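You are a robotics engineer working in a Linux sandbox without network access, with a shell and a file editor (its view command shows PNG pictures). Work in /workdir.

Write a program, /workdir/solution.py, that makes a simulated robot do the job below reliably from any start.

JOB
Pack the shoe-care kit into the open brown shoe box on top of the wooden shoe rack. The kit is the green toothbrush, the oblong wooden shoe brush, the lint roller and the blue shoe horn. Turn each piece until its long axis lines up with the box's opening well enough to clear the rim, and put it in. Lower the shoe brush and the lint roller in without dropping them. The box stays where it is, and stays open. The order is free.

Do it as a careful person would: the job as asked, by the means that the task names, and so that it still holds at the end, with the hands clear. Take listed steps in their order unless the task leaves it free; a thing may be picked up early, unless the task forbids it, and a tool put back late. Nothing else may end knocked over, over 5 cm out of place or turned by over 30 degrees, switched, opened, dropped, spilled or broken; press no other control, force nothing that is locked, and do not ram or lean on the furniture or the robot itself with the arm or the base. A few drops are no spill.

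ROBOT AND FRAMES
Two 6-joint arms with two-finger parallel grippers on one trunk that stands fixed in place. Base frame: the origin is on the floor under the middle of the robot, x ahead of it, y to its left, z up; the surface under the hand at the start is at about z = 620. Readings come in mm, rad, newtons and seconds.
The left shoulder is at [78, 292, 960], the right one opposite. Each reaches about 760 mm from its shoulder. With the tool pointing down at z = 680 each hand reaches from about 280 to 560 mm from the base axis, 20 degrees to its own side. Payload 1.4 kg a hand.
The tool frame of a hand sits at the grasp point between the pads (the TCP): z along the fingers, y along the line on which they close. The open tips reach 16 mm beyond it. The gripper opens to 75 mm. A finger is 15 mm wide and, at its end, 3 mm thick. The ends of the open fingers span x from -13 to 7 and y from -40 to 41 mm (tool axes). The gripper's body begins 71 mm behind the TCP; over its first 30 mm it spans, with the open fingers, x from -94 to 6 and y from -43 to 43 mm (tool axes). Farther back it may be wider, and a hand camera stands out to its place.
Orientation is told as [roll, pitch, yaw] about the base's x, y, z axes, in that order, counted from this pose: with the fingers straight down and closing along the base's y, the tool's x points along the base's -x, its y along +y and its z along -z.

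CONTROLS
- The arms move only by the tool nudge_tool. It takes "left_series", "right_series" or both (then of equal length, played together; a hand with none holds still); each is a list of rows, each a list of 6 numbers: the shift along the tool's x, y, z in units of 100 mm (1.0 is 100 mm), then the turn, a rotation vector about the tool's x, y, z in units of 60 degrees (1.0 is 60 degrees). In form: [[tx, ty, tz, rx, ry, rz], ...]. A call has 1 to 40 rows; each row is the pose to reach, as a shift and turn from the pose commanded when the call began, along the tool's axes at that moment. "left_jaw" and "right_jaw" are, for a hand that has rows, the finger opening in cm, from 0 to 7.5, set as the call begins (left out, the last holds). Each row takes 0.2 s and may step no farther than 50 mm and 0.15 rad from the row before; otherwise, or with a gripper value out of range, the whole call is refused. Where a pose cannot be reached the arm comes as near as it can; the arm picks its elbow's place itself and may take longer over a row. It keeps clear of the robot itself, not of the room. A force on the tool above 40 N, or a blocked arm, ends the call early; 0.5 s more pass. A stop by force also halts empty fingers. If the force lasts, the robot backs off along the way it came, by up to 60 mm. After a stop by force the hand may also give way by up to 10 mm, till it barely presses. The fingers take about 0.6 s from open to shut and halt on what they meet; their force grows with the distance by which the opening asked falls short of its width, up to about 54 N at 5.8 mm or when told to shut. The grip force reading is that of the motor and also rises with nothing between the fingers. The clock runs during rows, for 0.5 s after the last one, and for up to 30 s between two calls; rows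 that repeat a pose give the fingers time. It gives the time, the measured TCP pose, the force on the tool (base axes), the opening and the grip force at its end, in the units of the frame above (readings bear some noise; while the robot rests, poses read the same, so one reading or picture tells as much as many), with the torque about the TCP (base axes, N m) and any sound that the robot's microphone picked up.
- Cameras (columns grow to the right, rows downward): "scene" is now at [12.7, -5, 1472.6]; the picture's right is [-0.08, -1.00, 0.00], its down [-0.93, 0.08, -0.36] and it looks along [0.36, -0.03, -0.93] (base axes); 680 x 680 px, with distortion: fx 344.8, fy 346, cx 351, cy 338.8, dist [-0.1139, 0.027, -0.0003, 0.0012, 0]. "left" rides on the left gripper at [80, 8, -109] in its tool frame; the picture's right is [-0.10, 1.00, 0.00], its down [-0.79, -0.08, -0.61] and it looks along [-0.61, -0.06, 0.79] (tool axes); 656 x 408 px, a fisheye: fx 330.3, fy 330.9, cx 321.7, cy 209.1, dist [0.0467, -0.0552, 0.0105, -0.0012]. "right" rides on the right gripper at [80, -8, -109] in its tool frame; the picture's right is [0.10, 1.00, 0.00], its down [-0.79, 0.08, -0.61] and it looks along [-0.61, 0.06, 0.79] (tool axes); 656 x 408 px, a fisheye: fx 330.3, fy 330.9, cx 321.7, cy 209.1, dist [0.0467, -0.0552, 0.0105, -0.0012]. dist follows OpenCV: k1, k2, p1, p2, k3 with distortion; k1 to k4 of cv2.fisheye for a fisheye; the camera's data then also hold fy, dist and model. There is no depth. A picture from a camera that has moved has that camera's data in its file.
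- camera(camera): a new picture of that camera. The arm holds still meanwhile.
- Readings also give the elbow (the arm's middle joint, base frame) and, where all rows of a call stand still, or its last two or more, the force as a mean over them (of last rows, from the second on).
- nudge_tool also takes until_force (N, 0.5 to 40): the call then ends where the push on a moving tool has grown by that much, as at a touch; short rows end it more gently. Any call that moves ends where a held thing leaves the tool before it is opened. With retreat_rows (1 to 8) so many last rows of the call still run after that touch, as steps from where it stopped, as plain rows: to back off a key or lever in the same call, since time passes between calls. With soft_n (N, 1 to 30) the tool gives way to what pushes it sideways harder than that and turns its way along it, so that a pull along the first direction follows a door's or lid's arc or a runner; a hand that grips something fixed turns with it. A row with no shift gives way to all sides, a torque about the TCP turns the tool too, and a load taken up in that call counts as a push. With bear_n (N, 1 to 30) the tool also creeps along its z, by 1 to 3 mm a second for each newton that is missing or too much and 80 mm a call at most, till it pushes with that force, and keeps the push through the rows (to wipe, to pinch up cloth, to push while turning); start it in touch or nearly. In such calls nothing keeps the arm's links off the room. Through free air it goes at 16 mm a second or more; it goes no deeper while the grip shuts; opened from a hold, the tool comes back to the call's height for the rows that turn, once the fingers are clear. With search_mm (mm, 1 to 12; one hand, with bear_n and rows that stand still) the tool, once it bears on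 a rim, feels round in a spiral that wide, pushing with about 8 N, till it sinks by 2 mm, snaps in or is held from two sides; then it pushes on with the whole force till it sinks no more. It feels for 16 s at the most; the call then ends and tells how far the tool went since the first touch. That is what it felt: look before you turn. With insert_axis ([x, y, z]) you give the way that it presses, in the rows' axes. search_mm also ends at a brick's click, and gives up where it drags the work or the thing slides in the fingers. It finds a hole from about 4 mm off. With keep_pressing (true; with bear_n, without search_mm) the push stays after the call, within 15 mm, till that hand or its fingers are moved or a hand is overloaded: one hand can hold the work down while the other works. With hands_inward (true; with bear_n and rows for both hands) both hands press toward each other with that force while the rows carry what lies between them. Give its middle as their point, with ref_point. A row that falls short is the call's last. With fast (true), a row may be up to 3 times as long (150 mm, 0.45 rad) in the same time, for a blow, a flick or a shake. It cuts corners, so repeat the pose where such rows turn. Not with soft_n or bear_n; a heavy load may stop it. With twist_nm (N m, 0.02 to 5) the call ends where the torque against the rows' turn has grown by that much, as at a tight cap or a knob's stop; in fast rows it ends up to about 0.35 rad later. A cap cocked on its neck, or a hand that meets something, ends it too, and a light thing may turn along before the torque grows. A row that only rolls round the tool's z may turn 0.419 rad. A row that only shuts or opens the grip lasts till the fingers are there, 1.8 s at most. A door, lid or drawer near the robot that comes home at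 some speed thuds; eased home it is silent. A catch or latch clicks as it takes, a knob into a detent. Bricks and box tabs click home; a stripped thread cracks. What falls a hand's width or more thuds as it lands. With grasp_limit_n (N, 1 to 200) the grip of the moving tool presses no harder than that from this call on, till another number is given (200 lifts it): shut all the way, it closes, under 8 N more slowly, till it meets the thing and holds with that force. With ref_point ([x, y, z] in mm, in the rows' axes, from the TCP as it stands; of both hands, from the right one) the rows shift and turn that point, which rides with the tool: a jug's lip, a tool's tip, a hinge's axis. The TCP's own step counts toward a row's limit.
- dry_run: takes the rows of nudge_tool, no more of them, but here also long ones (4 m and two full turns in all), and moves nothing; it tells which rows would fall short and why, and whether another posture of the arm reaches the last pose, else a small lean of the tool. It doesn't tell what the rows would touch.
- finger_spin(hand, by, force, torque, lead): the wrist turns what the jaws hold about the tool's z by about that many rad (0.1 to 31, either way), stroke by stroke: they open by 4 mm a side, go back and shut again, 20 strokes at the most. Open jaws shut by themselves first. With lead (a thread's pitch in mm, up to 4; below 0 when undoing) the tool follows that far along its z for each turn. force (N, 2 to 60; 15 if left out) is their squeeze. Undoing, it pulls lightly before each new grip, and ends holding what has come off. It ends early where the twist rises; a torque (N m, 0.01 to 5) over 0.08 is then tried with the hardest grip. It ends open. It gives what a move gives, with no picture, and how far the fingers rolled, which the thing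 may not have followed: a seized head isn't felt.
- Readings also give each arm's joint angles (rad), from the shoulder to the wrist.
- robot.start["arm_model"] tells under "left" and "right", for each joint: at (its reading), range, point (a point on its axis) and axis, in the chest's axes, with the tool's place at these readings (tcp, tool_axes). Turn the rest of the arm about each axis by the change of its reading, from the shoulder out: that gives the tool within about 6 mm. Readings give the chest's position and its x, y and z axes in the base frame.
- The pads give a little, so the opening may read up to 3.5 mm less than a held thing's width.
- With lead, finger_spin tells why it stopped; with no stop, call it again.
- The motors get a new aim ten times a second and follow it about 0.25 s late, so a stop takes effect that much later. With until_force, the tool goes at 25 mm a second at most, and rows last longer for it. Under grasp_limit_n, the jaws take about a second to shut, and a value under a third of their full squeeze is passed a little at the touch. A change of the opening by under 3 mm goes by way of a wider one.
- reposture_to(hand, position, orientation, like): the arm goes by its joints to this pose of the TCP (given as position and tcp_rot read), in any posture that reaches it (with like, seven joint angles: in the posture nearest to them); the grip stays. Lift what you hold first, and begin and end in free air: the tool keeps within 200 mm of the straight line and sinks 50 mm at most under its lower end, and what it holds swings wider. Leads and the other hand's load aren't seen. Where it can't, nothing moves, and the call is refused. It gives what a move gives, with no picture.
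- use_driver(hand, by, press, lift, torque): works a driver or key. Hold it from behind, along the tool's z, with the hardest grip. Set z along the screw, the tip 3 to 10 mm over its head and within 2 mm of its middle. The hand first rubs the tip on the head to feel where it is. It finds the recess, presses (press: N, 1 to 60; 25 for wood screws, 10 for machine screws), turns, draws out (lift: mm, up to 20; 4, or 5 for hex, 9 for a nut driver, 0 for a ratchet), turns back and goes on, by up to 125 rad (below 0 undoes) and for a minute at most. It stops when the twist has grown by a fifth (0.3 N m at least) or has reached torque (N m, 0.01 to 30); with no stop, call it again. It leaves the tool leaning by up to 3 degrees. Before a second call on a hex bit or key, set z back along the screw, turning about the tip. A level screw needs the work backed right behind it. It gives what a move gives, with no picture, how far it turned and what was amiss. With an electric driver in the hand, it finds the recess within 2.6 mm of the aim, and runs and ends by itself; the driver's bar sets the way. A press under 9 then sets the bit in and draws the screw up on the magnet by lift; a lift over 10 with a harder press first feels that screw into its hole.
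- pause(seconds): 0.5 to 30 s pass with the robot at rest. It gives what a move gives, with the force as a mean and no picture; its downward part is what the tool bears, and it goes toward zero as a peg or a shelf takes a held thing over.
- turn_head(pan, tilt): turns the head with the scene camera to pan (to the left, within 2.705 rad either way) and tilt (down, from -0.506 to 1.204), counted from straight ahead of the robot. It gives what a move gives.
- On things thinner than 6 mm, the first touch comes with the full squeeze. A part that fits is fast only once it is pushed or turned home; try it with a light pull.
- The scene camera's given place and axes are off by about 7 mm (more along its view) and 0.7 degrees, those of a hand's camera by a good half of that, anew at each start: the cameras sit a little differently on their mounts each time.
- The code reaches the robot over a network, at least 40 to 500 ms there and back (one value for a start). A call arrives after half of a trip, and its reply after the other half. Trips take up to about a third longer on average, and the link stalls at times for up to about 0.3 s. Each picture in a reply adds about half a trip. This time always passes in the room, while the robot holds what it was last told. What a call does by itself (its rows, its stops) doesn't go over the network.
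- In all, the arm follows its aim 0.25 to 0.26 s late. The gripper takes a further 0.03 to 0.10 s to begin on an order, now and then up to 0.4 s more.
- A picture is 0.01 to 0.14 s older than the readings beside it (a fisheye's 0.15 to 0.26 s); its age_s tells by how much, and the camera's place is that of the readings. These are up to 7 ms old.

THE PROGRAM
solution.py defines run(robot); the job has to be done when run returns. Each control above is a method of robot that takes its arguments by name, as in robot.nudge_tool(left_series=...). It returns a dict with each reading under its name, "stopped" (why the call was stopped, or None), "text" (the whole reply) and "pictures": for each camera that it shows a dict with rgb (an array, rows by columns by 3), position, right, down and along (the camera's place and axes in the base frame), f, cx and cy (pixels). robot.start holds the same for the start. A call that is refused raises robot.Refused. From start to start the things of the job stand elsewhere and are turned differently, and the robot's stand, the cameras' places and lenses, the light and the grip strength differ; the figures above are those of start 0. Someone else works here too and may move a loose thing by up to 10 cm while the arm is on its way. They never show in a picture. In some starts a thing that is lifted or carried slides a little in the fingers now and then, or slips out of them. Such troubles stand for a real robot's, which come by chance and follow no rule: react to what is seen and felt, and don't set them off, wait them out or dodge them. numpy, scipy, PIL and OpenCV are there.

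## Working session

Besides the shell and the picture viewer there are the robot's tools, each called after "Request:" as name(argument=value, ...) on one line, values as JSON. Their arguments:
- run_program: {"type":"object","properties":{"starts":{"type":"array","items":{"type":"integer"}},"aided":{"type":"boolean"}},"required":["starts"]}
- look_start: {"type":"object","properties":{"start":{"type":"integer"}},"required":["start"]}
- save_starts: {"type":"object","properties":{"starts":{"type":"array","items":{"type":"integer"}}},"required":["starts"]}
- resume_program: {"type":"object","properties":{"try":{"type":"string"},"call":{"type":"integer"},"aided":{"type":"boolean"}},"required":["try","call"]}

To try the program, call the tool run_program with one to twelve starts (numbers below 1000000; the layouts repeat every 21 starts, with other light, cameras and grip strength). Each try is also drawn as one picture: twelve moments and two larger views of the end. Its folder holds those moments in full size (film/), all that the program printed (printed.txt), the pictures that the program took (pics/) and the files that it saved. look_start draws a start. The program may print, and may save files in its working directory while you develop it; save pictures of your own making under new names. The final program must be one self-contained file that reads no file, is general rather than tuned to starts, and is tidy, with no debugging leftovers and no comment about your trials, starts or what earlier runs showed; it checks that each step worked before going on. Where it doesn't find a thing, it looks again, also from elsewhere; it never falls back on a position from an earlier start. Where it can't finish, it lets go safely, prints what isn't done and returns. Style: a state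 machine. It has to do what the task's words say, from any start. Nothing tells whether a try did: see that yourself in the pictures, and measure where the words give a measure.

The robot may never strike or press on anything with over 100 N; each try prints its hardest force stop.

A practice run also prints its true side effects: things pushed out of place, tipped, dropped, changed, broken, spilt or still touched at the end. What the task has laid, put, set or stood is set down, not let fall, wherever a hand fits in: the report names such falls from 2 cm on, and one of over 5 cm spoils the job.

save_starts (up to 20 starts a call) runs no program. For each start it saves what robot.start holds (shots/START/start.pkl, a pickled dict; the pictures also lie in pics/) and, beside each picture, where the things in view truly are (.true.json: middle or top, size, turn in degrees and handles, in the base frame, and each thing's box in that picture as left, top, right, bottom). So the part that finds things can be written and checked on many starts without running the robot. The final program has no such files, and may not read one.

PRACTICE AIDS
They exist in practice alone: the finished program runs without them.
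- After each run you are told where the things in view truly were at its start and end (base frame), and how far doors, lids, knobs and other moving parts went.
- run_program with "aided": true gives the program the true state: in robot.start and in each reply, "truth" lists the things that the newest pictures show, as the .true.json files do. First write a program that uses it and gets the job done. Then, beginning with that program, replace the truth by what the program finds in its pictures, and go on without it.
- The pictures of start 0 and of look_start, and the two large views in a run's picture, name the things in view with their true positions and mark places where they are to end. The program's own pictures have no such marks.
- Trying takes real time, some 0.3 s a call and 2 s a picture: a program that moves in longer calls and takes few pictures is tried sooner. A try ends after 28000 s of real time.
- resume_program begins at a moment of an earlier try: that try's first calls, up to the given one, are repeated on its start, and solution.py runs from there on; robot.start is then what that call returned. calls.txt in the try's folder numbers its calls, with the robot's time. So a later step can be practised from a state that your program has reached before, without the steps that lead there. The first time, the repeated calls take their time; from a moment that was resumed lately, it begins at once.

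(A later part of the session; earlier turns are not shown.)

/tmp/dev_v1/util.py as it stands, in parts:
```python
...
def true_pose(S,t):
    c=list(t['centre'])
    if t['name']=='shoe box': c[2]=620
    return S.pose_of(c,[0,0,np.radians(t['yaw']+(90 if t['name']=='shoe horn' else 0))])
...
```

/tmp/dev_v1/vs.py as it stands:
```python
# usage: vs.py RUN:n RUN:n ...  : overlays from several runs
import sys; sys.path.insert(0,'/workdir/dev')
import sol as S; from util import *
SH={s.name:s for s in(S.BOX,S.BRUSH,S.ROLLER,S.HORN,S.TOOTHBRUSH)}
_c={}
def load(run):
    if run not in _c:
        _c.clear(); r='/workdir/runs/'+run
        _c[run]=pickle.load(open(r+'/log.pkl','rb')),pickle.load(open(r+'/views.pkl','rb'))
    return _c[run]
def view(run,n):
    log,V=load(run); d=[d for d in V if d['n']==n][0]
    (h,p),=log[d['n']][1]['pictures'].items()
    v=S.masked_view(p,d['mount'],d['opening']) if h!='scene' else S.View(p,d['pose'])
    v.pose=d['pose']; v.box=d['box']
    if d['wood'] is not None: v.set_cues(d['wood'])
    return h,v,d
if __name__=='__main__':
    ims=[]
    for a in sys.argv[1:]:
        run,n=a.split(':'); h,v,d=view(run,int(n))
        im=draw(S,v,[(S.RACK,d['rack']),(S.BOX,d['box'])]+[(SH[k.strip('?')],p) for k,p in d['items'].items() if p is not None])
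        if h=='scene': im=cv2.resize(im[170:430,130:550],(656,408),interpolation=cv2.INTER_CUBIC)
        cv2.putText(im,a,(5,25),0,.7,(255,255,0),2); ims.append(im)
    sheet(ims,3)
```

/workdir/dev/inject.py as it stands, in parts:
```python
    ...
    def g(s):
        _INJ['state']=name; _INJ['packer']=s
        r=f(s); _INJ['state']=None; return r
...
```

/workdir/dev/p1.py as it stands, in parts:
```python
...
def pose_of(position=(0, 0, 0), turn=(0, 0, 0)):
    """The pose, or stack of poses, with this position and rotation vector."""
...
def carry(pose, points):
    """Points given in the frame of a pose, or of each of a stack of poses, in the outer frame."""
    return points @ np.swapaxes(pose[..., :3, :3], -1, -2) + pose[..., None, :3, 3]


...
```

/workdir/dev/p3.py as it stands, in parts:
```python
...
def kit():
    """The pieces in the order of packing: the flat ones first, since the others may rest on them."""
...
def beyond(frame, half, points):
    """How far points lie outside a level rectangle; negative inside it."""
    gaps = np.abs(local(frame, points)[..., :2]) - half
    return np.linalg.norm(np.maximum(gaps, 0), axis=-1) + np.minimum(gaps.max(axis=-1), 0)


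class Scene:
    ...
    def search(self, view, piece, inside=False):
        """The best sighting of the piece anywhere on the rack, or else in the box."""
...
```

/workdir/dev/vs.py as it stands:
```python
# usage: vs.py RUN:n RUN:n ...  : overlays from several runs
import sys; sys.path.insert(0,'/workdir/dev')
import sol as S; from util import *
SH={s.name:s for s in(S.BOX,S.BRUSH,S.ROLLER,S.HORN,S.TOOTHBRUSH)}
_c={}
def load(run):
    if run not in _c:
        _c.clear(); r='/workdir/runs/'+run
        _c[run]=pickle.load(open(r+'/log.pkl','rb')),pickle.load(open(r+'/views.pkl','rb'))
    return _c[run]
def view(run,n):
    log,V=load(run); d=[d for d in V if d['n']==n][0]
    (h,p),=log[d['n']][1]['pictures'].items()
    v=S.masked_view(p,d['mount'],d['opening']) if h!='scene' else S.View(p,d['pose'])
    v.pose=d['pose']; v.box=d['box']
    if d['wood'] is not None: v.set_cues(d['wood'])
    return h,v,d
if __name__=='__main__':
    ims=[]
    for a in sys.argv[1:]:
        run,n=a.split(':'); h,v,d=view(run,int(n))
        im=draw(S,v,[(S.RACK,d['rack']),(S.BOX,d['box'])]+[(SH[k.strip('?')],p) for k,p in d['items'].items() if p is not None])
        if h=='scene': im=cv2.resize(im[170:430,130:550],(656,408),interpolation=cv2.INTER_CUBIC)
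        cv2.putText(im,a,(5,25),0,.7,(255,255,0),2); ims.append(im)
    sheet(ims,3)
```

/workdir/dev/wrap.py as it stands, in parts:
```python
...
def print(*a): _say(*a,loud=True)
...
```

```bash
cd /workdir; f=runs/015_start44/trace.txt; n=$(grep -n "APPROACH lint" $f | head -1 | cut -d: -f1); tail -n +$n $f | grep -v "learn\|jaw" | cut -c1-190 | head -90
```

```text
[94 t125] APPROACH lint roller l lane 1 strain 0.22 grip [-53.   1.   0.  11.] spot [-13.  30.  -5.  -9.   1.]
[96 t136]   move l 1 [477 356 792   0  -1 -90] ok err [ 0.6  2.9 -0.7] sag [ 1.5 -2.   0.1] w 75.0
[97 t136]   view l sure rack 0.72/0.33 box 0.68/0.19 [440  17 620  90] truth [426.0, 19.0, 678.0] -90.0 tilt 0
[97 t136]   track lint roller True [477 303 646 -91] 0.82/1.00 truth [463.0, 305.0, 646.0] -90.0 tilt 0
[97 t136] DESCEND lint roller l lane 1 strain 0.23 grip [-50.  -1.  -1.  12.] spot [-14.  30.  -5.  -9.   1.]
[99 t139]   move l 1 [479 353 792  -1   1 -91] ok err [ 0.3 -1.3  0.4] sag [ 1.2 -0.7 -0.3] w 51.0
[104 t145]   feel [479 353 692  -1   1 -91] ok err [ 1.8 -0.6 -1. ] w 51.0
[105 t145]   view l sure rack 0.68/0.34 box 0.33/0.07 [440  16 620  89] truth [426.0, 19.0, 678.0] -90.0 tilt 0
[105 t145]   track lint roller True [476 301 646 -91] 0.67/0.88 truth [463.0, 305.0, 646.0] -90.0 tilt 0
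[106 t146]   move l 1 [478 352 687  -1   1 -91] ok err [ 1.3 -1.  -0.2] sag [-0.1  0.2 -0.1] w 51.0
[110 t150]   feel [477 351 647  -1   1 -91] ok err [ 0.6 -0.6  1.1] w 51.0
[111 t150]   view l sure rack 0.63/0.31 box 0.00/0.00 [440  16 620  89] truth [426.0, 19.0, 678.0] -90.0 tilt 0
[111 t150]   track lint roller True [477 305 646 -89] 0.58/0.59 truth [463.0, 305.0, 646.0] -90.0 tilt 0
[111 t150] GRIP 
[112 t152] LIFT 
[113 t155]   move l 1 [478 351 804  -1   1 -91] ok err [-1.8  0.3 -3.5] sag [ 1.6 -0.   3.3] w 28.0
[114 t155]   view l sure rack 0.79/0.43 box 0.04/0.08 [440  16 620  89] truth [426.0, 19.0, 678.0] -90.0 tilt 0
[114 t155]   held lint roller  change [ 0.7  0.3 -3. ] [ 0.   0.9 -0.4] 0.78/0.22 [476 306 802 -91] truth [463.0, 305.0, 797.0] -91.0 tilt 1
[114 t155] CARRY 
[115 t158]   INJECTED weak [444 193 801   0   6 -94]
[118 t163]   move l 1 [414  47 801   0  10 -96] ok err [2.6 1.1 4.2] sag [-1.  -1.1 -0.8] w 28.2
[119 t163]   view l sure rack 0.87/0.20 box 0.57/0.46 [439  16 620  90] truth [427.0, 77.0, 678.0] -90.0 tilt 0
[119 t163]   held lint roller  change [-1.2  0.3 -3.9] [-0.  -4.9  2. ] 0.42/0.23 [417   3 809 -97] truth [399.0, 63.0, 746.0] 174.0 tilt 92
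[119 t163] LOWER lint roller l lane 1 strain 0.23 grip [-50.  -1.  -1.  12.] spot [-14.  29.  -4.  -9.  -0.]
[120 t164]   move l 1 [412  49 800   4   9 -94] ok err [ 1.6 -3.4  2.3] sag [-2.6  2.3 -3. ] w 28.2
[122 t167]   feel [412  49 696   4   9 -94] TOUCH err [ 0.6 -1.6 95.1] w 28.2
[123 t168]   move l 1 [413  47 799   4   9 -94] ok err [-2.7  2.2 -3.9] sag [0.  0.2 0.9] w 28.2
[124 t168]   view l sure rack 0.85/0.17 box 0.67/0.35 [440  16 620  90] truth [427.0, 77.0, 678.0] -90.0 tilt 0
[124 t168]   held lint roller  change [-2.2 -0.3  2.3] [0.  4.  0.1] 0.49/0.20 [406   1 794 -96] truth [386.0, 64.0, 738.0] 158.0 tilt 95
[124 t168] CARRY 
[125 t170]   move l 1 [412  50 801   1   9 -94] ok err [-0.9  0.  -5.4] sag [0.9 0.2 6.3] w 28.2
[126 t170]   view l sure rack 0.85/0.18 box 0.69/0.37 [440  16 620  90] truth [427.0, 77.0, 678.0] -90.0 tilt 0
[126 t170]   held lint roller  change [ 0.2 -0.3 -0.7] [0.  0.2 0.1] 0.49/0.20 [408   2 798 -96] truth [388.0, 63.0, 737.0] 172.0 tilt 92
[126 t170] LOWER lint roller l lane 1 strain 0.23 grip [-50.  -1.  -1.  12.] spot [-14.  30.  -3.  -8.   1.]
[127 t172]   move l 1 [413  50 800   1   8 -93] ok err [-0.7  0.4  0.6] sag [ 1.6 -0.2  5.7] w 28.2
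[129 t175]   feel [413  50 696   1   8 -93] TOUCH err [ 1.5 -1.3 94.6] w 28.2
[130 t176]   move l 1 [414  49 799   0   7 -93] ok err [-1.   0.8  2.3] sag [ 2.6 -1.1  3.4] w 28.2
[131 t176]   view l sure rack 0.86/0.19 box 0.61/0.44 [440  16 620  90] truth [427.0, 77.0, 678.0] -90.0 tilt 0
[131 t176]   held lint roller  change [ 1.   0.2 -0. ] [0.  0.3 0.1] 0.48/0.20 [411   3 804 -96] truth [392.0, 62.0, 743.0] 177.0 tilt 91
[131 t176] CARRY 
[132 t178]   move l 1 [412  49 800   0   8 -93] ok err [ 2.2 -1.4  4.6] sag [ 0.4  0.3 -1.1] w 28.2
[133 t178]   view l sure rack 0.88/0.19 box 0.57/0.45 [440  16 620  90] truth [427.0, 77.0, 678.0] -90.0 tilt 0
[133 t178]   held lint roller  change [ 2.6 -1.5  9.6] [-0.1 12.5  0.8] 0.52/0.23 [410   3 800 -98] truth [393.0, 59.0, 747.0] 180.0 tilt 91
[133 t178] LOWER lint roller l lane 1 strain 0.51 grip [-50.  -1.  -1.  12.] spot [-25.  35.  -7. -10.   4.]
[135 t181]   move l 1 [411  36 807  -8  11 -96] ok err [1.3 0.4 3.1] sag [ 0.5 -2.3  2.6] w 28.2
[137 t184]   feel [411  36 703  -8  11 -96] TOUCH err [ 2.8 -1.5 88.4] w 28.2
[138 t185]   move l 1 [414  35 806  -9  10 -96] ok err [-0.2  0.3 -3.9] sag [ 0.6 -2.6  6.4] w 28.2
[139 t185]   view l sure rack 0.74/0.25 box 0.56/0.49 [441  16 620  90] truth [427.0, 77.0, 678.0] -90.0 tilt 0
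[139 t185]   held lint roller  change [-3.2  0.7 -9.1] [ -0.  -11.6  -0.3] 0.45/0.20 [410  -9 812 -98] truth [390.0, 39.0, 744.0] -145.0 tilt 82
[139 t185] CARRY 
[140 t187]   move l 1 [411  49 803   1   9 -92] ok err [-0.5 -2.5  5.8] sag [ 1.1 -0.1  0.7] w 28.2
[141 t187]   view l sure rack 0.78/0.21 box 0.60/0.45 [440  16 620  90] truth [427.0, 77.0, 678.0] -90.0 tilt 0
[141 t187]   held lint roller  change [ 0.5  0.5 -0.9] [-0.  -1.8 -0.3] 0.45/0.20 [409  -1 813 -94] truth [389.0, 55.0, 750.0] -175.0 tilt 90
[141 t187] LOWER lint roller l lane 1 strain 0.24 grip [-50.  -1.  -1.  12.] spot [-15.  31.  -3.  -9.   1.]
[142 t189]   move l 1 [411  49 800   1   9 -93] ok err [ 0.1  0.4 -1.3] sag [ 1.  -0.5  2. ] w 28.2
[144 t192]   feel [411  49 696   1   9 -93] TOUCH err [ 2.6 -1.9 95.6] w 28.2
[145 t193]   move l 1 [414  47 798   0   8 -92] ok err [-2.2  1.2 -2.2] sag [ 3.2 -1.7  4.2] w 28.2
[146 t193]   view l sure rack 0.00/0.00 box 0.70/0.37 [441  16 620  90] truth [427.0, 77.0, 678.0] -90.0 tilt 0
[146 t193]   held lint roller  change [-0.9 -0.1  1.9] [ 0.   3.2 -0.1] 0.52/0.20 [409   0 797 -95] truth [389.0, 58.0, 737.0] 177.0 tilt 92
[146 t193] CARRY 
[146 t193] PUT_BACK 
[147 t198]   move l 1 [478 351 805  -1   1 -91] ok err [ 2.  -5.7  1.7] sag [1.1 4.  2.5] w 28.2
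[148 t199]   feel [478 351 663  -1   1 -91] TOUCH err [  2.4  -5.9 142. ] w 28.2
[151 t203]   move l 1 [481 346 823  -1   0 -91] ok err [0.7 1.9 1.3] sag [0.5 2.1 1.2] w 42.2
[152 t204]   move l 1 [481 347 824  -1   0 -91] ok err [-0.   0.1  0.1] sag [0.5 2.  1.1] w 42.2
[152 t204] BACK_OFF 
[154 t205]   view l UNSURE rack 0.35/0.35 box 0.16/0.35 [441  16 620  90] truth [472.0, 221.0, 678.0] -92.0 tilt 0
[154 t205]   track lint roller False [479 296 646 -93] 0.18/1.00 truth [451.0, 348.0, 746.0] -4.0 tilt 90
[154 t205]   search lint roller  [402 233 645  49] 0.42/0.62 truth [451.0, 348.0, 746.0] -4.0 tilt 90
[154 t205] CHOOSE 
[154 t205] SEARCH 
[155 t211]   move l 1 [280 410 960   0   0   0] ok err [-1.1  1.3  2.9] sag [ 1.6  0.7 -1.7] w 75.0
[157 t212]   head rack [445  18 620   0] 0.79 box [487 219 620  87] 0.75 truth [471.0, 221.0, 678.0] -92.0 tilt 0
[157 t212]   search lint roller  [ 580 -355  646 -165] 0.16/1.00 truth [401.0, 347.0, 730.0] 0.0 tilt 91
[157 t212]   search lint roller inside [413 216 653 -93] 0.46/0.45 truth [401.0, 347.0, 730.0] 0.0 tilt 91
[158 t216]   move l 2 [320 248 950   0   0   0] ok err [ 2.5 -1.9 -0.9] sag [-0.9  2.6 -0.7] w 75.0
[159 t216]   view l sure rack 0.76/0.71 box 0.69/0.82 [486 219 620  87] truth [471.0, 221.0, 678.0] -92.0 tilt 0
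[159 t216]   search lint roller  [ 443 -356  646   -5] 0.44/1.00 truth [401.0, 347.0, 730.0] 0.0 tilt 91
[159 t216]   search lint roller inside [411 210 653 -92] 0.48/0.48 truth [401.0, 347.0, 730.0] 0.0 tilt 91
[160 t220]   move l 1 [385 278 890   0   0 -69] ok err [-1.3  2.8 -0.7] sag [ 0.5 -0.2 -0.1] w 75.0
[161 t220]   view l sure rack 0.85/0.23 box 0.64/0.79 [486 217 620  87] truth [471.0, 221.0, 678.0] -92.0 tilt 0
[161 t220]   search lint roller  [311  87 646 161] 0.31/0.59 truth [401.0, 347.0, 730.0] 0.0 tilt 91
[161 t220]   search lint roller inside [499 271 652 -74] 0.24/0.86 truth [401.0, 347.0, 730.0] 0.0 tilt 91
[162 t225]   move l 1 [355 218 900   0   0  23] ok err [ 0.2 -0.6  0.1] sag [ 0.3  0.4 -0.2] w 75.0
[163 t225]   view l sure rack 0.72/0.29 box 0.70/0.89 [486 217 620  87] truth [471.0, 221.0, 678.0] -92.0 tilt 0
[163 t225]   search lint roller  [605 -97 646  87] 0.08/0.90 truth [401.0, 347.0, 730.0] 0.0 tilt 91
[163 t225]   search lint roller inside [463 262 651  88] 0.34/0.89 truth [401.0, 347.0, 730.0] 0.0 tilt 91
[164 t229]   move l 1 [410 247 850  -6  -6   0] ok err [-1.3  0.1 -1.8] sag [1.6 0.3 1.6] w 75.0
[165 t229]   view l sure rack 0.79/0.29 box 0.70/0.87 [486 218 620  87] truth [471.0, 221.0, 678.0] -92.0 tilt 0
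[165 t229]   search lint roller  [ 607 -207  646  -86] 0.33/1.00 truth [401.0, 347.0, 730.0] 0.0 tilt 91
```

```bash
cd /workdir; f=runs/015_start42/trace.txt; n=$(grep -n "APPROACH lint" $f | head -1 | cut -d: -f1); tail -n +$n $f | grep -v "learn\|jaw" | cut -c1-190 | sed -n 14,45p
```

```text
[127 t208] GRIP 
[128 t211] LIFT 
[129 t214]   move l 1 [ 440  176  803   -9    7 -121] ok err [-1.5 -0.9 -3.9] sag [2.6 1.6 4.2] w 28.9
[130 t214]   view l sure rack 0.84/0.22 box 0.70/0.51 [418 -85 620  -3] truth [421.0, -69.0, 678.0] 178.0 tilt 0
[130 t214]   held lint roller  change [ 1.4  0.1 -0.3] [ 0.  -0.1  0.4] 0.81/0.42 [461 216 800  60] truth [460.0, 229.0, 796.0] 61.0 tilt 1
[130 t214] CARRY 
[131 t218]   INJECTED weak [441  83 803 -14   0 -80]
[132 t219]    STOP stopped in row 3 (left hand): the held thing left the tool; the commanded pose is now the measured one [[4.5, -1.3, 0.7], [-0.4, 1.0, -0.3]]
[134 t225]   move l 1 [ 448 -110  807  -22  -14    5] ok err [1.3 2.9 3.8] sag [ 1.4 -1.2  0.5] w 0.0
[134 t225] The lint roller has slipped out of the fingers.
[134 t225] BACK_OFF 
[135 t227] CHOOSE 
[135 t227] SEARCH 
[136 t231]   move l 2 [280 410 960   0   0   0] ok err [ 1.6 -1.4 -3.1] sag [-0.2  0.   3.5] w 75.1
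[138 t232]   head rack [428 -46 620  -1] 0.72 box [ 416 -113  620  177] 0.79 truth [419.0, -97.0, 678.0] 178.0 tilt 0
[138 t232]   search lint roller  [ 572  151  646 -101] 0.84/1.00 truth [569.0, 169.0, 646.0] -100.0 tilt 180
[138 t232] CHOOSE 
[138 t232] APPROACH shoe brush l lane -1 strain 0.80 grip [-25.   2.  -8.  11.] spot [ 48. -29.  -0.   3.   3.]
[140 t252]   move l 1 [343 228 792   8   2  89] ok err [-4.4  1.4  1. ] sag [ 4.2 -1.2  2.4] w 75.1
[141 t252]   view l sure rack 0.62/0.31 box 0.00/0.00 [ 416 -113  620  177] truth [419.0, -97.0, 678.0] 178.0 tilt 0
[141 t252]   track shoe brush True [343 260 641  90] 0.80/1.00 truth [343.0, 274.0, 641.0] -89.0 tilt 0
[141 t252] DESCEND shoe brush l lane -1 strain 0.58 grip [-29.   1.  -7.  11.] spot [ 50. -24.  -0.   1.   3.]
[143 t256]   move l 1 [343 225 792   7   1  90] ok err [ 3.1 -1.   2. ] sag [ 1.  -0.4  0.5] w 71.0
[148 t263]   feel [343 225 697   7   1  90] ok err [-1.7  0.4 -1. ] w 71.0
[149 t263]   view l sure rack 0.72/0.23 box 0.00/0.00 [ 416 -113  620  177] truth [419.0, -97.0, 678.0] 178.0 tilt 0
[149 t263]   track shoe brush True [342 261 641  90] 0.81/1.00 truth [343.0, 274.0, 641.0] -89.0 tilt 0
[150 t265]   move l 1 [343 227 692   7   1  90] ok err [-1.8 -1.1 -1.1] sag [2.8 0.6 1.6] w 71.0
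[154 t270]   feel [342 232 652   7   1  90] ok err [ 0.6  1.  -0.8] w 71.0
[155 t270]   view l sure rack 0.69/0.19 box 0.00/0.00 [ 416 -113  620  177] truth [419.0, -97.0, 678.0] 178.0 tilt 0
[155 t270]   track shoe brush True [342 259 641  89] 0.67/0.82 truth [343.0, 274.0, 641.0] -89.0 tilt 0
[155 t270] GRIP 
[156 t272] LIFT 
```

View /workdir/runs/015_start44/film.png

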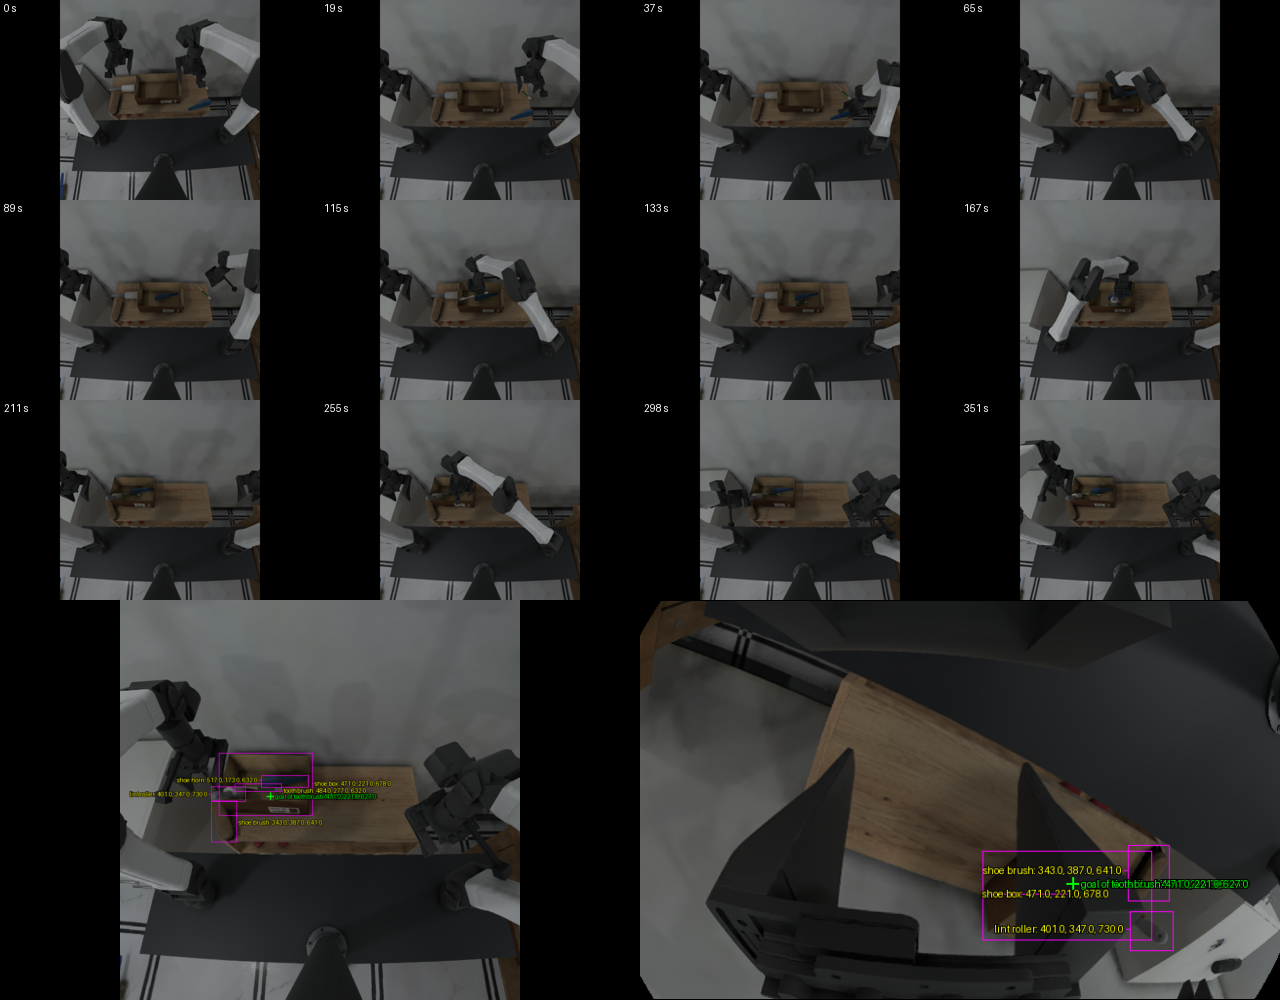

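```bash
cd /workdir; f=runs/015_start34/trace.txt; n=$(grep -n "slipped" $f | head -1 | cut -d: -f1); tail -n +$n $f | grep -v "learn\|  view" | cut -c1-170 | head -64; grep -n "INSPECT" -A8 $f | cut -c1-170 | head -12
```

```text
[55 t74] The shoe horn has slipped out of the fingers.
[55 t74] BACK_OFF 
[56 t76]   jaw 75 -> 74.8
[56 t76] CHOOSE 
[56 t76] SEARCH 
[57 t80]   move r 2 [ 280 -410  960    0    0    0] ok err [-3.  -1.5 -1.5] sag [3.  1.6 1.6] w 74.8
[59 t81]   head rack [434  76 620  -1] 0.78 box [430  59 620   3] 0.76 truth [426.0, 55.0, 678.0] 3.0 tilt 0
[59 t81]   search shoe horn  [483 -78 628   6] 0.92/0.95 truth [477.0, -83.0, 628.0] 7.0 tilt 0
[59 t81] CHOOSE 
[59 t81] APPROACH shoe horn r lane 0 strain 0.91 grip [-15.  15. -16.  10.] spot [28. 28. 11. 12. -1.]
[60 t85]   jaw 75 -> 74.8
[61 t88]   move r 2 [453 -96 792  16 -15   4] ok err [ 0.3  0.4 -2. ] sag [2.7 1.2 3.5] w 74.8
[62 t88]   track shoe horn True [478 -79 628   6] 0.92/0.72 truth [477.0, -83.0, 628.0] 7.0 tilt 0
[62 t88] DESCEND shoe horn r lane 0 strain 0.92 grip [-19.  15. -14.  10.] spot [26. 27. 10. 12. -0.]
[63 t90]   jaw 63 -> 62.9
[64 t91]   move r 1 [446 -98 792  16 -12   5] ok err [-0.6 -0.4 -0.2] sag [3.3 1.6 3.8] w 62.9
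[70 t98]   feel [446 -98 684  16 -12   5] ok err [0.4 0.  0.3] w 62.9
[71 t98]   track shoe horn True [480 -79 628   6] 0.88/1.00 truth [477.0, -83.0, 628.0] 7.0 tilt 0
[72 t100]   move r 1 [448 -97 680  16 -12   5] ok err [2.3 1.7 0.7] sag [ 1.  -0.1  3.1] w 62.9
[75 t103]   feel [455 -89 652  16 -12   5] ok err [-1.3 -1.5 -0.2] w 62.9
[76 t103]   track shoe horn True [479 -78 628   7] 0.74/1.00 truth [477.0, -83.0, 628.0] 7.0 tilt 0
[79 t106]   feel [457 -85 622  16 -12   5] TOUCH err [-3.7 -6.3 24.1] w 62.9
[79 t106]   touch [457 -85 642  16 -12   5] height 4.1 err [-3.7 -6.3  4.1] press 7.0 w 62.9
[79 t106] GRIP 
[80 t107]   jaw 0 -> 3.5
[80 t107] BACK_OFF 
[81 t109]   jaw 56 -> 55.9
[82 t110]   move r 1 [452 -87 661  17 -12   4] ok err [-4.7 -1.6 -3. ] sag [5.7 1.5 6.1] w 56.1
[83 t113]   move r 1 [447 -89 802  17 -11   5] ok err [ 2.5 -0.4  0.8] sag [3.2 1.9 5.3] w 56.1
[84 t114]   jaw 75 -> 75.0
[84 t114] CHOOSE 
[84 t114] SEARCH 
[85 t117]   move r 1 [ 280 -410  960    0    0    0] ok err [0.3 1.1 5.5] sag [ 3.   0.8 -0.2] w 75.0
[87 t118]   head rack [434  76 620  -1] 0.78 box [430  59 620   3] 0.77 truth [426.0, 55.0, 678.0] 3.0 tilt 0
[87 t118]   search shoe horn  [487 -71 628   7] 0.93/1.00 truth [481.0, -76.0, 628.0] 7.0 tilt 0
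[87 t118] CHOOSE 
[87 t118] APPROACH shoe horn r lane 0 strain 0.97 grip [-17.  15. -17.   9.] spot [30. 29.  7. 11.  1.]
[88 t122]   jaw 75 -> 75.0
[89 t126]   move r 1 [453 -91 792  17 -15   4] ok err [ 0.5  0.2 -2.8] sag [2.5 0.6 2.5] w 75.0
[90 t126]   track shoe horn True [483 -71 628   6] 0.92/0.74 truth [481.0, -76.0, 628.0] 7.0 tilt 0
[90 t126] DESCEND shoe horn r lane 0 strain 1.00 grip [-17.  16. -14.   9.] spot [23. 32.  4. 11.  1.]
[91 t127]   jaw 60 -> 60.1
[92 t128]   move r 1 [452 -92 792  17 -13   4] ok err [-0.9  0.2 -1.3] sag [3.4 0.4 3.9] w 60.1
[98 t136]   feel [452 -92 684  17 -13   4] ok err [-0.2 -0.2  0.7] w 60.1
[99 t136]   track shoe horn True [484 -72 628   7] 0.90/1.00 truth [481.0, -76.0, 628.0] 7.0 tilt 0
[100 t137]   move r 1 [454 -91 680  17 -13   5] ok err [ 0.7 -0.5  0.9] sag [2.7 0.8 2.9] w 60.1
[103 t140]   feel [461 -83 652  17 -13   5] ok err [ 0.6 -0.1  0.1] w 60.1
[104 t140]   track shoe horn True [484 -71 628   7] 0.68/1.00 truth [481.0, -76.0, 628.0] 7.0 tilt 0
[107 t143]   feel [463 -78 622  17 -13   5] TOUCH err [-0.7 -5.1 24.1] w 60.1
[107 t143]   touch [463 -78 642  17 -13   5] height 4.1 err [-0.7 -5.1  4.1] press 6.8 w 60.1
[107 t143] GRIP 
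[108 t145]   jaw 0 -> 3.4
[108 t145] BACK_OFF 
[109 t146]   jaw 56 -> 55.9
[110 t148]   move r 1 [463 -80 662  19 -13   4] ok err [-2.3 -1.3 -2.7] sag [4.9 2.2 5.7] w 56.0
[111 t150]   move r 1 [460 -81 802  18 -12   4] ok err [3.3 0.5 0.5] sag [1.6 1.7 5.1] w 56.0
[112 t152]   jaw 75 -> 75.0
[112 t152] CHOOSE 
[112 t152] SEARCH 
[113 t155]   move r 1 [ 280 -410  960    0    0    0] ok err [0.1 1.9 4.6] sag [ 1.6 -0.3  0.6] w 75.0
[115 t156]   head rack [434  76 620  -1] 0.78 box [430  59 620   3] 0.77 truth [426.0, 55.0, 678.0] 3.0 tilt 0
[115 t156]   search shoe horn  [494 -61 628   7] 0.90/0.61 truth [488.0, -67.0, 628.0] 8.0 tilt 0
[115 t156] CHOOSE 
[115 t156] APPROACH toothbrush r lane 0 strain 0.25 grip [-34.  -5. -11.  13.] spot [34. 44. -2. 17.  1.]
333:[283 t380] INSPECT 
334-[284 t384]   move r 1 [ 280 -410  960    0    0    0] ok err [-0.2  0.3  6.5] sag [ 2.3  1.2 -0.1] w 74.9
335-[286 t385]   head rack [434  76 620  -1] 0.82 box [430  64 620   4] 0.76 truth [426.0, 59.0, 678.0] 4.0 tilt 0
336-[286 t385]   search toothbrush  [ 293 -301  628   90] 0.11/1.00 truth [462.0, 101.0, 632.0] 20.0 tilt 11
337-[286 t385]   search lint roller  [ 271 -275  646 -108] 0.24/1.00 truth [410.0, 106.0, 650.0] 174.0 tilt 30
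338-[286 t385]   search shoe brush  [522 -78 641  19] 0.68/1.00 truth [410.0, 41.0, 645.0] 3.0 tilt 0
339-[286 t385] CHOOSE 
340-[286 t385] APPROACH shoe brush r lane 0 strain 0.67 grip [-24.  10. -29.   8.] spot [ 48. -23.  -7.  -4.   2.]
341-[287 t390]   jaw 75 -> 74.9
--
445:[360 t483] INSPECT 
446-[361 t486]   move r 2 [ 280 -410  960    0    0    0] ok err [-2.3  2.8  4.1] sag [ 4.2 -1.1  0.7] w 74.9
```

```bash
cd /workdir/dev; cat > t39.py <<'EOF'
import glob,re,numpy as np
out={}
for f in sorted(glob.glob('/workdir/runs/01[0-9]_*/trace.txt')):
    L=open(f).read().split('\n'); g=None
    for i,l in enumerate(L):
        m=re.search(r'DESCEND (.*) [lr] lane.*grip \[(.*?)\]',l)
        if m: g=(m[1],np.array(m[2].split(),float))
        if l.endswith('GRIP '):
            w=float(L[i+1].split()[-1]) if 'jaw' in L[i+1] else -1; ok='LIFT' in L[i+2]
            t=[x for x in L[i-12:i] if 'track' in x][-1].split()[-1]
            out.setdefault(g[0],[]).append((abs(g[1][1]),g[1][0],g[1][2],w,ok,t,f.split('/')[-2]))
for k,v in out.items():
    print(k,len(v),'fails',sum(not x[4] for x in v))
    for x in sorted(v)[-9:]+[x for x in v if not x[4]]: print('    roll %2.0f station %3.0f pitch %3.0f w %.1f ok %s tilt %s %s'%x)
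EOF
python t39.py
```

```text
shoe horn 77 fails 5
    roll  5 station -38 pitch  -2 w 47.6 ok True tilt 0 013_start26
    roll  5 station -20 pitch  -1 w 43.4 ok True tilt 0 011_start12
    roll  6 station -18 pitch -12 w 41.8 ok True tilt 0 015_start43
    roll  7 station -32 pitch  -4 w 46.4 ok True tilt 0 012_start18
    roll  7 station   4 pitch -21 w -1.0 ok False tilt 175 013_start34
    roll  7 station   7 pitch -20 w 30.8 ok True tilt 175 013_start34
    roll 15 station -19 pitch -14 w 3.5 ok False tilt 0 015_start34
    roll 16 station -17 pitch -14 w 3.4 ok False tilt 0 015_start34
    roll 16 station  30 pitch -25 w 0.0 ok False tilt 0 015_start34
    roll  7 station   4 pitch -21 w -1.0 ok False tilt 175 013_start34
    roll  3 station  -4 pitch -14 w 0.0 ok False tilt 175 013_start34
    roll 15 station -19 pitch -14 w 3.5 ok False tilt 0 015_start34
    roll 16 station -17 pitch -14 w 3.4 ok False tilt 0 015_start34
    roll 16 station  30 pitch -25 w 0.0 ok False tilt 0 015_start34
toothbrush 72 fails 1
    roll 10 station -36 pitch -13 w 13.9 ok True tilt 0 013_start35
    roll 10 station -32 pitch -14 w 14.1 ok True tilt 0 014_start850010
    roll 12 station  -9 pitch -28 w 10.6 ok True tilt 0 014_start100
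    roll 12 station  -8 pitch -29 w 10.9 ok True tilt 0 014_start555508
    roll 13 station -21 pitch   6 w 0.0 ok False tilt 0 013_start36
    roll 13 station -20 pitch   3 w 12.4 ok True tilt 0 011_start15
    roll 13 station -14 pitch -27 w 10.0 ok True tilt 0 011_start16
    roll 13 station  -7 pitch -26 w 9.4 ok True tilt 0 014_start700009
    roll 15 station -13 pitch   9 w 12.0 ok True tilt 0 013_start36
    roll 13 station -21 pitch   6 w 0.0 ok False tilt 0 013_start36
lint roller 67 fails 0
    roll 26 station -48 pitch  -1 w 27.8 ok True tilt 0 013_start29
    roll 26 station -25 pitch -23 w 25.6 ok True tilt 0 015_start46
    roll 27 station -26 pitch  -7 w 25.7 ok True tilt 0 015_start45
    roll 27 station -25 pitch -21 w 23.0 ok True tilt 0 011_start7
    roll 28 station -27 pitch -21 w 23.6 ok True tilt 0 012_start28
    roll 28 station -25 pitch -23 w 25.7 ok True tilt 0 014_start77704
    roll 28 station -25 pitch -20 w 24.1 ok True tilt 180 015_start42
    roll 28 station -25 pitch  -7 w 26.0 ok True tilt 0 010_start3
    roll 28 station -25 pitch  -6 w 25.5 ok True tilt 0 013_start24
shoe brush 64 fails 0
    roll  1 station  12 pitch  -6 w 49.1 ok True tilt 0 011_start11
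    roll  1 station  17 pitch -16 w 49.0 ok True tilt 0 012_start18
    roll  1 station  22 pitch -11 w 49.0 ok True tilt 0 014_start700009
    roll  1 station  25 pitch  -9 w 49.0 ok True tilt 0 014_start100
    roll  2 station   7 pitch  -1 w 49.2 ok True tilt 0 014_start850010
    roll  2 station  18 pitch  11 w 49.2 ok True tilt 0 012_start10
    roll  2 station  31 pitch  -7 w 49.2 ok True tilt 0 012_start28
    roll  3 station  -6 pitch   1 w 49.1 ok True tilt 0 014_start123405
    roll  3 station  18 pitch -15 w 49.3 ok True tilt 0 014_start555508
```

```bash
cd /workdir/dev; cat util.py | sed -n 1,40p; cat t30.py; cat > t40.py <<'EOF'
# natural moves of pieces by the other person
from vs import *
import os
P={p.name:p for p in S.kit()}
for run in sorted(os.listdir('../runs')):
    if not run.startswith(('008','010','011','012','013','014','015')): continue
    try: log,V=load(run)
    except Exception: continue
    T={}; done=set(); tr=open('../runs/'+run+'/trace.txt').read().split('\n')
    grip={}; cur=None
    for l in tr:
        if ' DESCEND ' in l: cur=[n for n in P if n in l][0]
        if l.endswith('GRIP '): grip.setdefault(cur,int(l.split()[0][1:]))
    for n,(tag,r) in enumerate(log):
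        for t in r.get('truth',[]):
            k=t['name']
            if k in P and k in T and k not in done and n<=grip.get(k,1e9):
                d=np.array(t['centre'])-T[k]['centre']
                if np.linalg.norm(d)>12:
                    b=T['shoe box']; box=S.pose_of(np.r_[b['centre'][:2],620],[0,0,np.radians(b['yaw'])])
                    gap=lambda t:(S.beyond(box,S.BOX_HALF,S.carry(true_pose(S,t),P[k].centres))-P[k].radii).min()
                    print(run,n,k,d,'|%.0f|'%np.linalg.norm(d),'yaw %.0f'%(t['yaw']-T[k]['yaw']),'box gap %.0f -> %.0f'%(gap(T[k]),gap(t))); done.add(k)
            T[k]=t
EOF
python t40.py
```

```text
import pickle,glob,numpy as np,cv2
np.set_printoptions(suppress=True,linewidth=170,precision=2)
def draw(S,view,items,gain=None):
    im=view.picture['rgb']; im=np.clip(im*(gain or 105/im.mean()),0,255).astype(np.uint8).copy()
    im[view.free<.5]=im[view.free<.5]//2+np.uint8([40,0,40])
    for sh,pose in items:
        for u in S.outline(view,sh,pose).pixels: im[int(round(u[1])),int(round(u[0]))]=(0,255,0)
    return im
def sheet(ims,cols,path='/tmp/a.png',scale=1):
    h=max(i.shape[0] for i in ims);w=max(i.shape[1] for i in ims);rows=-(-len(ims)//cols); o=np.zeros((rows*h,cols*w,3),np.uint8)
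    for k,i in enumerate(ims): o[k//cols*h:k//cols*h+i.shape[0],k%cols*w:k%cols*w+i.shape[1]]=i
    if scale!=1: o=cv2.resize(o,None,fx=scale,fy=scale,interpolation=cv2.INTER_AREA if scale<1 else cv2.INTER_CUBIC)
    cv2.imwrite(path,o[...,::-1])
def read_pose(S,r,h):
    p=S.pose_of(r[h+'_position']); p[:3,:3]=S.Rotation.from_euler('xyz',r[h+'_tcp_rot']).as_matrix(); return p@S.FINGERS_DOWN
def true_pose(S,t):
    c=list(t['centre'])
    if t['name']=='shoe box': c[2]=620
    return S.pose_of(c,[0,0,np.radians(t['yaw']+(90 if t['name']=='shoe horn' else 0))])
def pics(path):
    log=pickle.load(open(path,'rb')); out=[]
    for tag,r in log:
        if tag=='cam':
            (h,p),=r['pictures'].items(); out.append((h,p,last))
        elif isinstance(r,dict) and 'left_position' in r: last=r
    return log[0][1],out
NAMES=('shoe box','shoe brush','lint roller','shoe horn','toothbrush')
def truths(S,path):
    T={}
    for tag,r in pickle.load(open(path,'rb')):
        for t in (r.get('truth',[]) if isinstance(r,dict) else []):
            if t['name'] in NAMES and t['name'] not in T: T[t['name']]=true_pose(S,t)
    return T
def perr(S,a,b,per=360):
    e=S.twist_between(b,a); return np.r_[e[:2],(np.degrees(e[5])+per/2)%per-per/2].round().astype(int)
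# room for the brush with the roller anywhere in the box
from t13 import *
from multiprocessing import Pool
def job(a):
    s,k=a; rng=np.random.default_rng(s*100+k); sc,arms=scene(s)
    if s==8: sc.rack[0,3]=430
    if any(p.pose is None for p in sc.pieces): return None
    sc.pieces=sc.pieces[2:]; r,b=sc.pieces
    while True:
        u=[rng.uniform(-40,40),rng.uniform(-35,35),rng.uniform(-.5,.5)+np.pi*rng.integers(2)]
        pose=sc.box@S.pose_of([u[0],u[1],28],[0,0,u[2]])
        if S.beyond(sc.box,S.BOX_HALF-3,S.carry(pose,r.shape.points)).max()<0: break
    r.pose,r.packed=pose,True
    pl=S.plan_for(sc,arms,b); print(s,np.round(u,2),'%.2f'%pl.strain,flush=True)
if __name__=='__main__':
    cv2.setNumThreads(1)
    with Pool(2) as P: R=P.map(job,[(s,k) for k in range(3) for s in range(21)],1)
010_start0 46 toothbrush [32. 57.  0.] |65| yaw 6 box gap 94 -> 40
010_start3 17 shoe horn [-77. -10.   0.] |78| yaw -2 box gap 2 -> 15
011_start11 49 toothbrush [-67. -18.   0.] |69| yaw -357 box gap 90 -> 112
011_start12 80 lint roller [ -7. -56.   0.] |56| yaw 0 box gap 107 -> 51
011_start13 17 shoe horn [48.  7.  0.] |49| yaw 3 box gap 72 -> 69
011_start6 113 shoe brush [ -6. -62.   0.] |62| yaw 1 box gap 72 -> 10
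011_start8 79 lint roller [-41. -27.   0.] |49| yaw -2 box gap 53 -> 21
013_start24 71 toothbrush [-72.  44.   0.] |84| yaw -1 box gap 68 -> 23
013_start30 149 lint roller [-17. -48.   0.] |51| yaw 0 box gap 71 -> 25
013_start33 23 shoe horn [-1. 49.  0.] |49| yaw 1 box gap 85 -> 35
014_start250006 167 shoe brush [ -6. -57.   0.] |57| yaw -1 box gap 119 -> 64
014_start555508 22 shoe horn [-59.  -3.   0.] |59| yaw -1 box gap 19 -> 23
015_start30 21 shoe horn [54. 24.  0.] |59| yaw -5 box gap 99 -> 82
015_start34 22 shoe horn [21. 57.  0.] |61| yaw 1 box gap 72 -> 16
015_start42 71 toothbrush [29. 46.  0.] |54| yaw -2 box gap 93 -> 46
015_start43 21 shoe horn [55. 31.  0.] |63| yaw 345 box gap 89 -> 75
015_start44 147 shoe brush [ 2. 49.  0.] |49| yaw 34 box gap 75 -> 111
015_start45 22 shoe horn [-55. -21.   0.] |59| yaw -354 box gap 2 -> 23
015_start46 54 toothbrush [-23. -60.   0.] |64| yaw 3 box gap 96 -> 148
```

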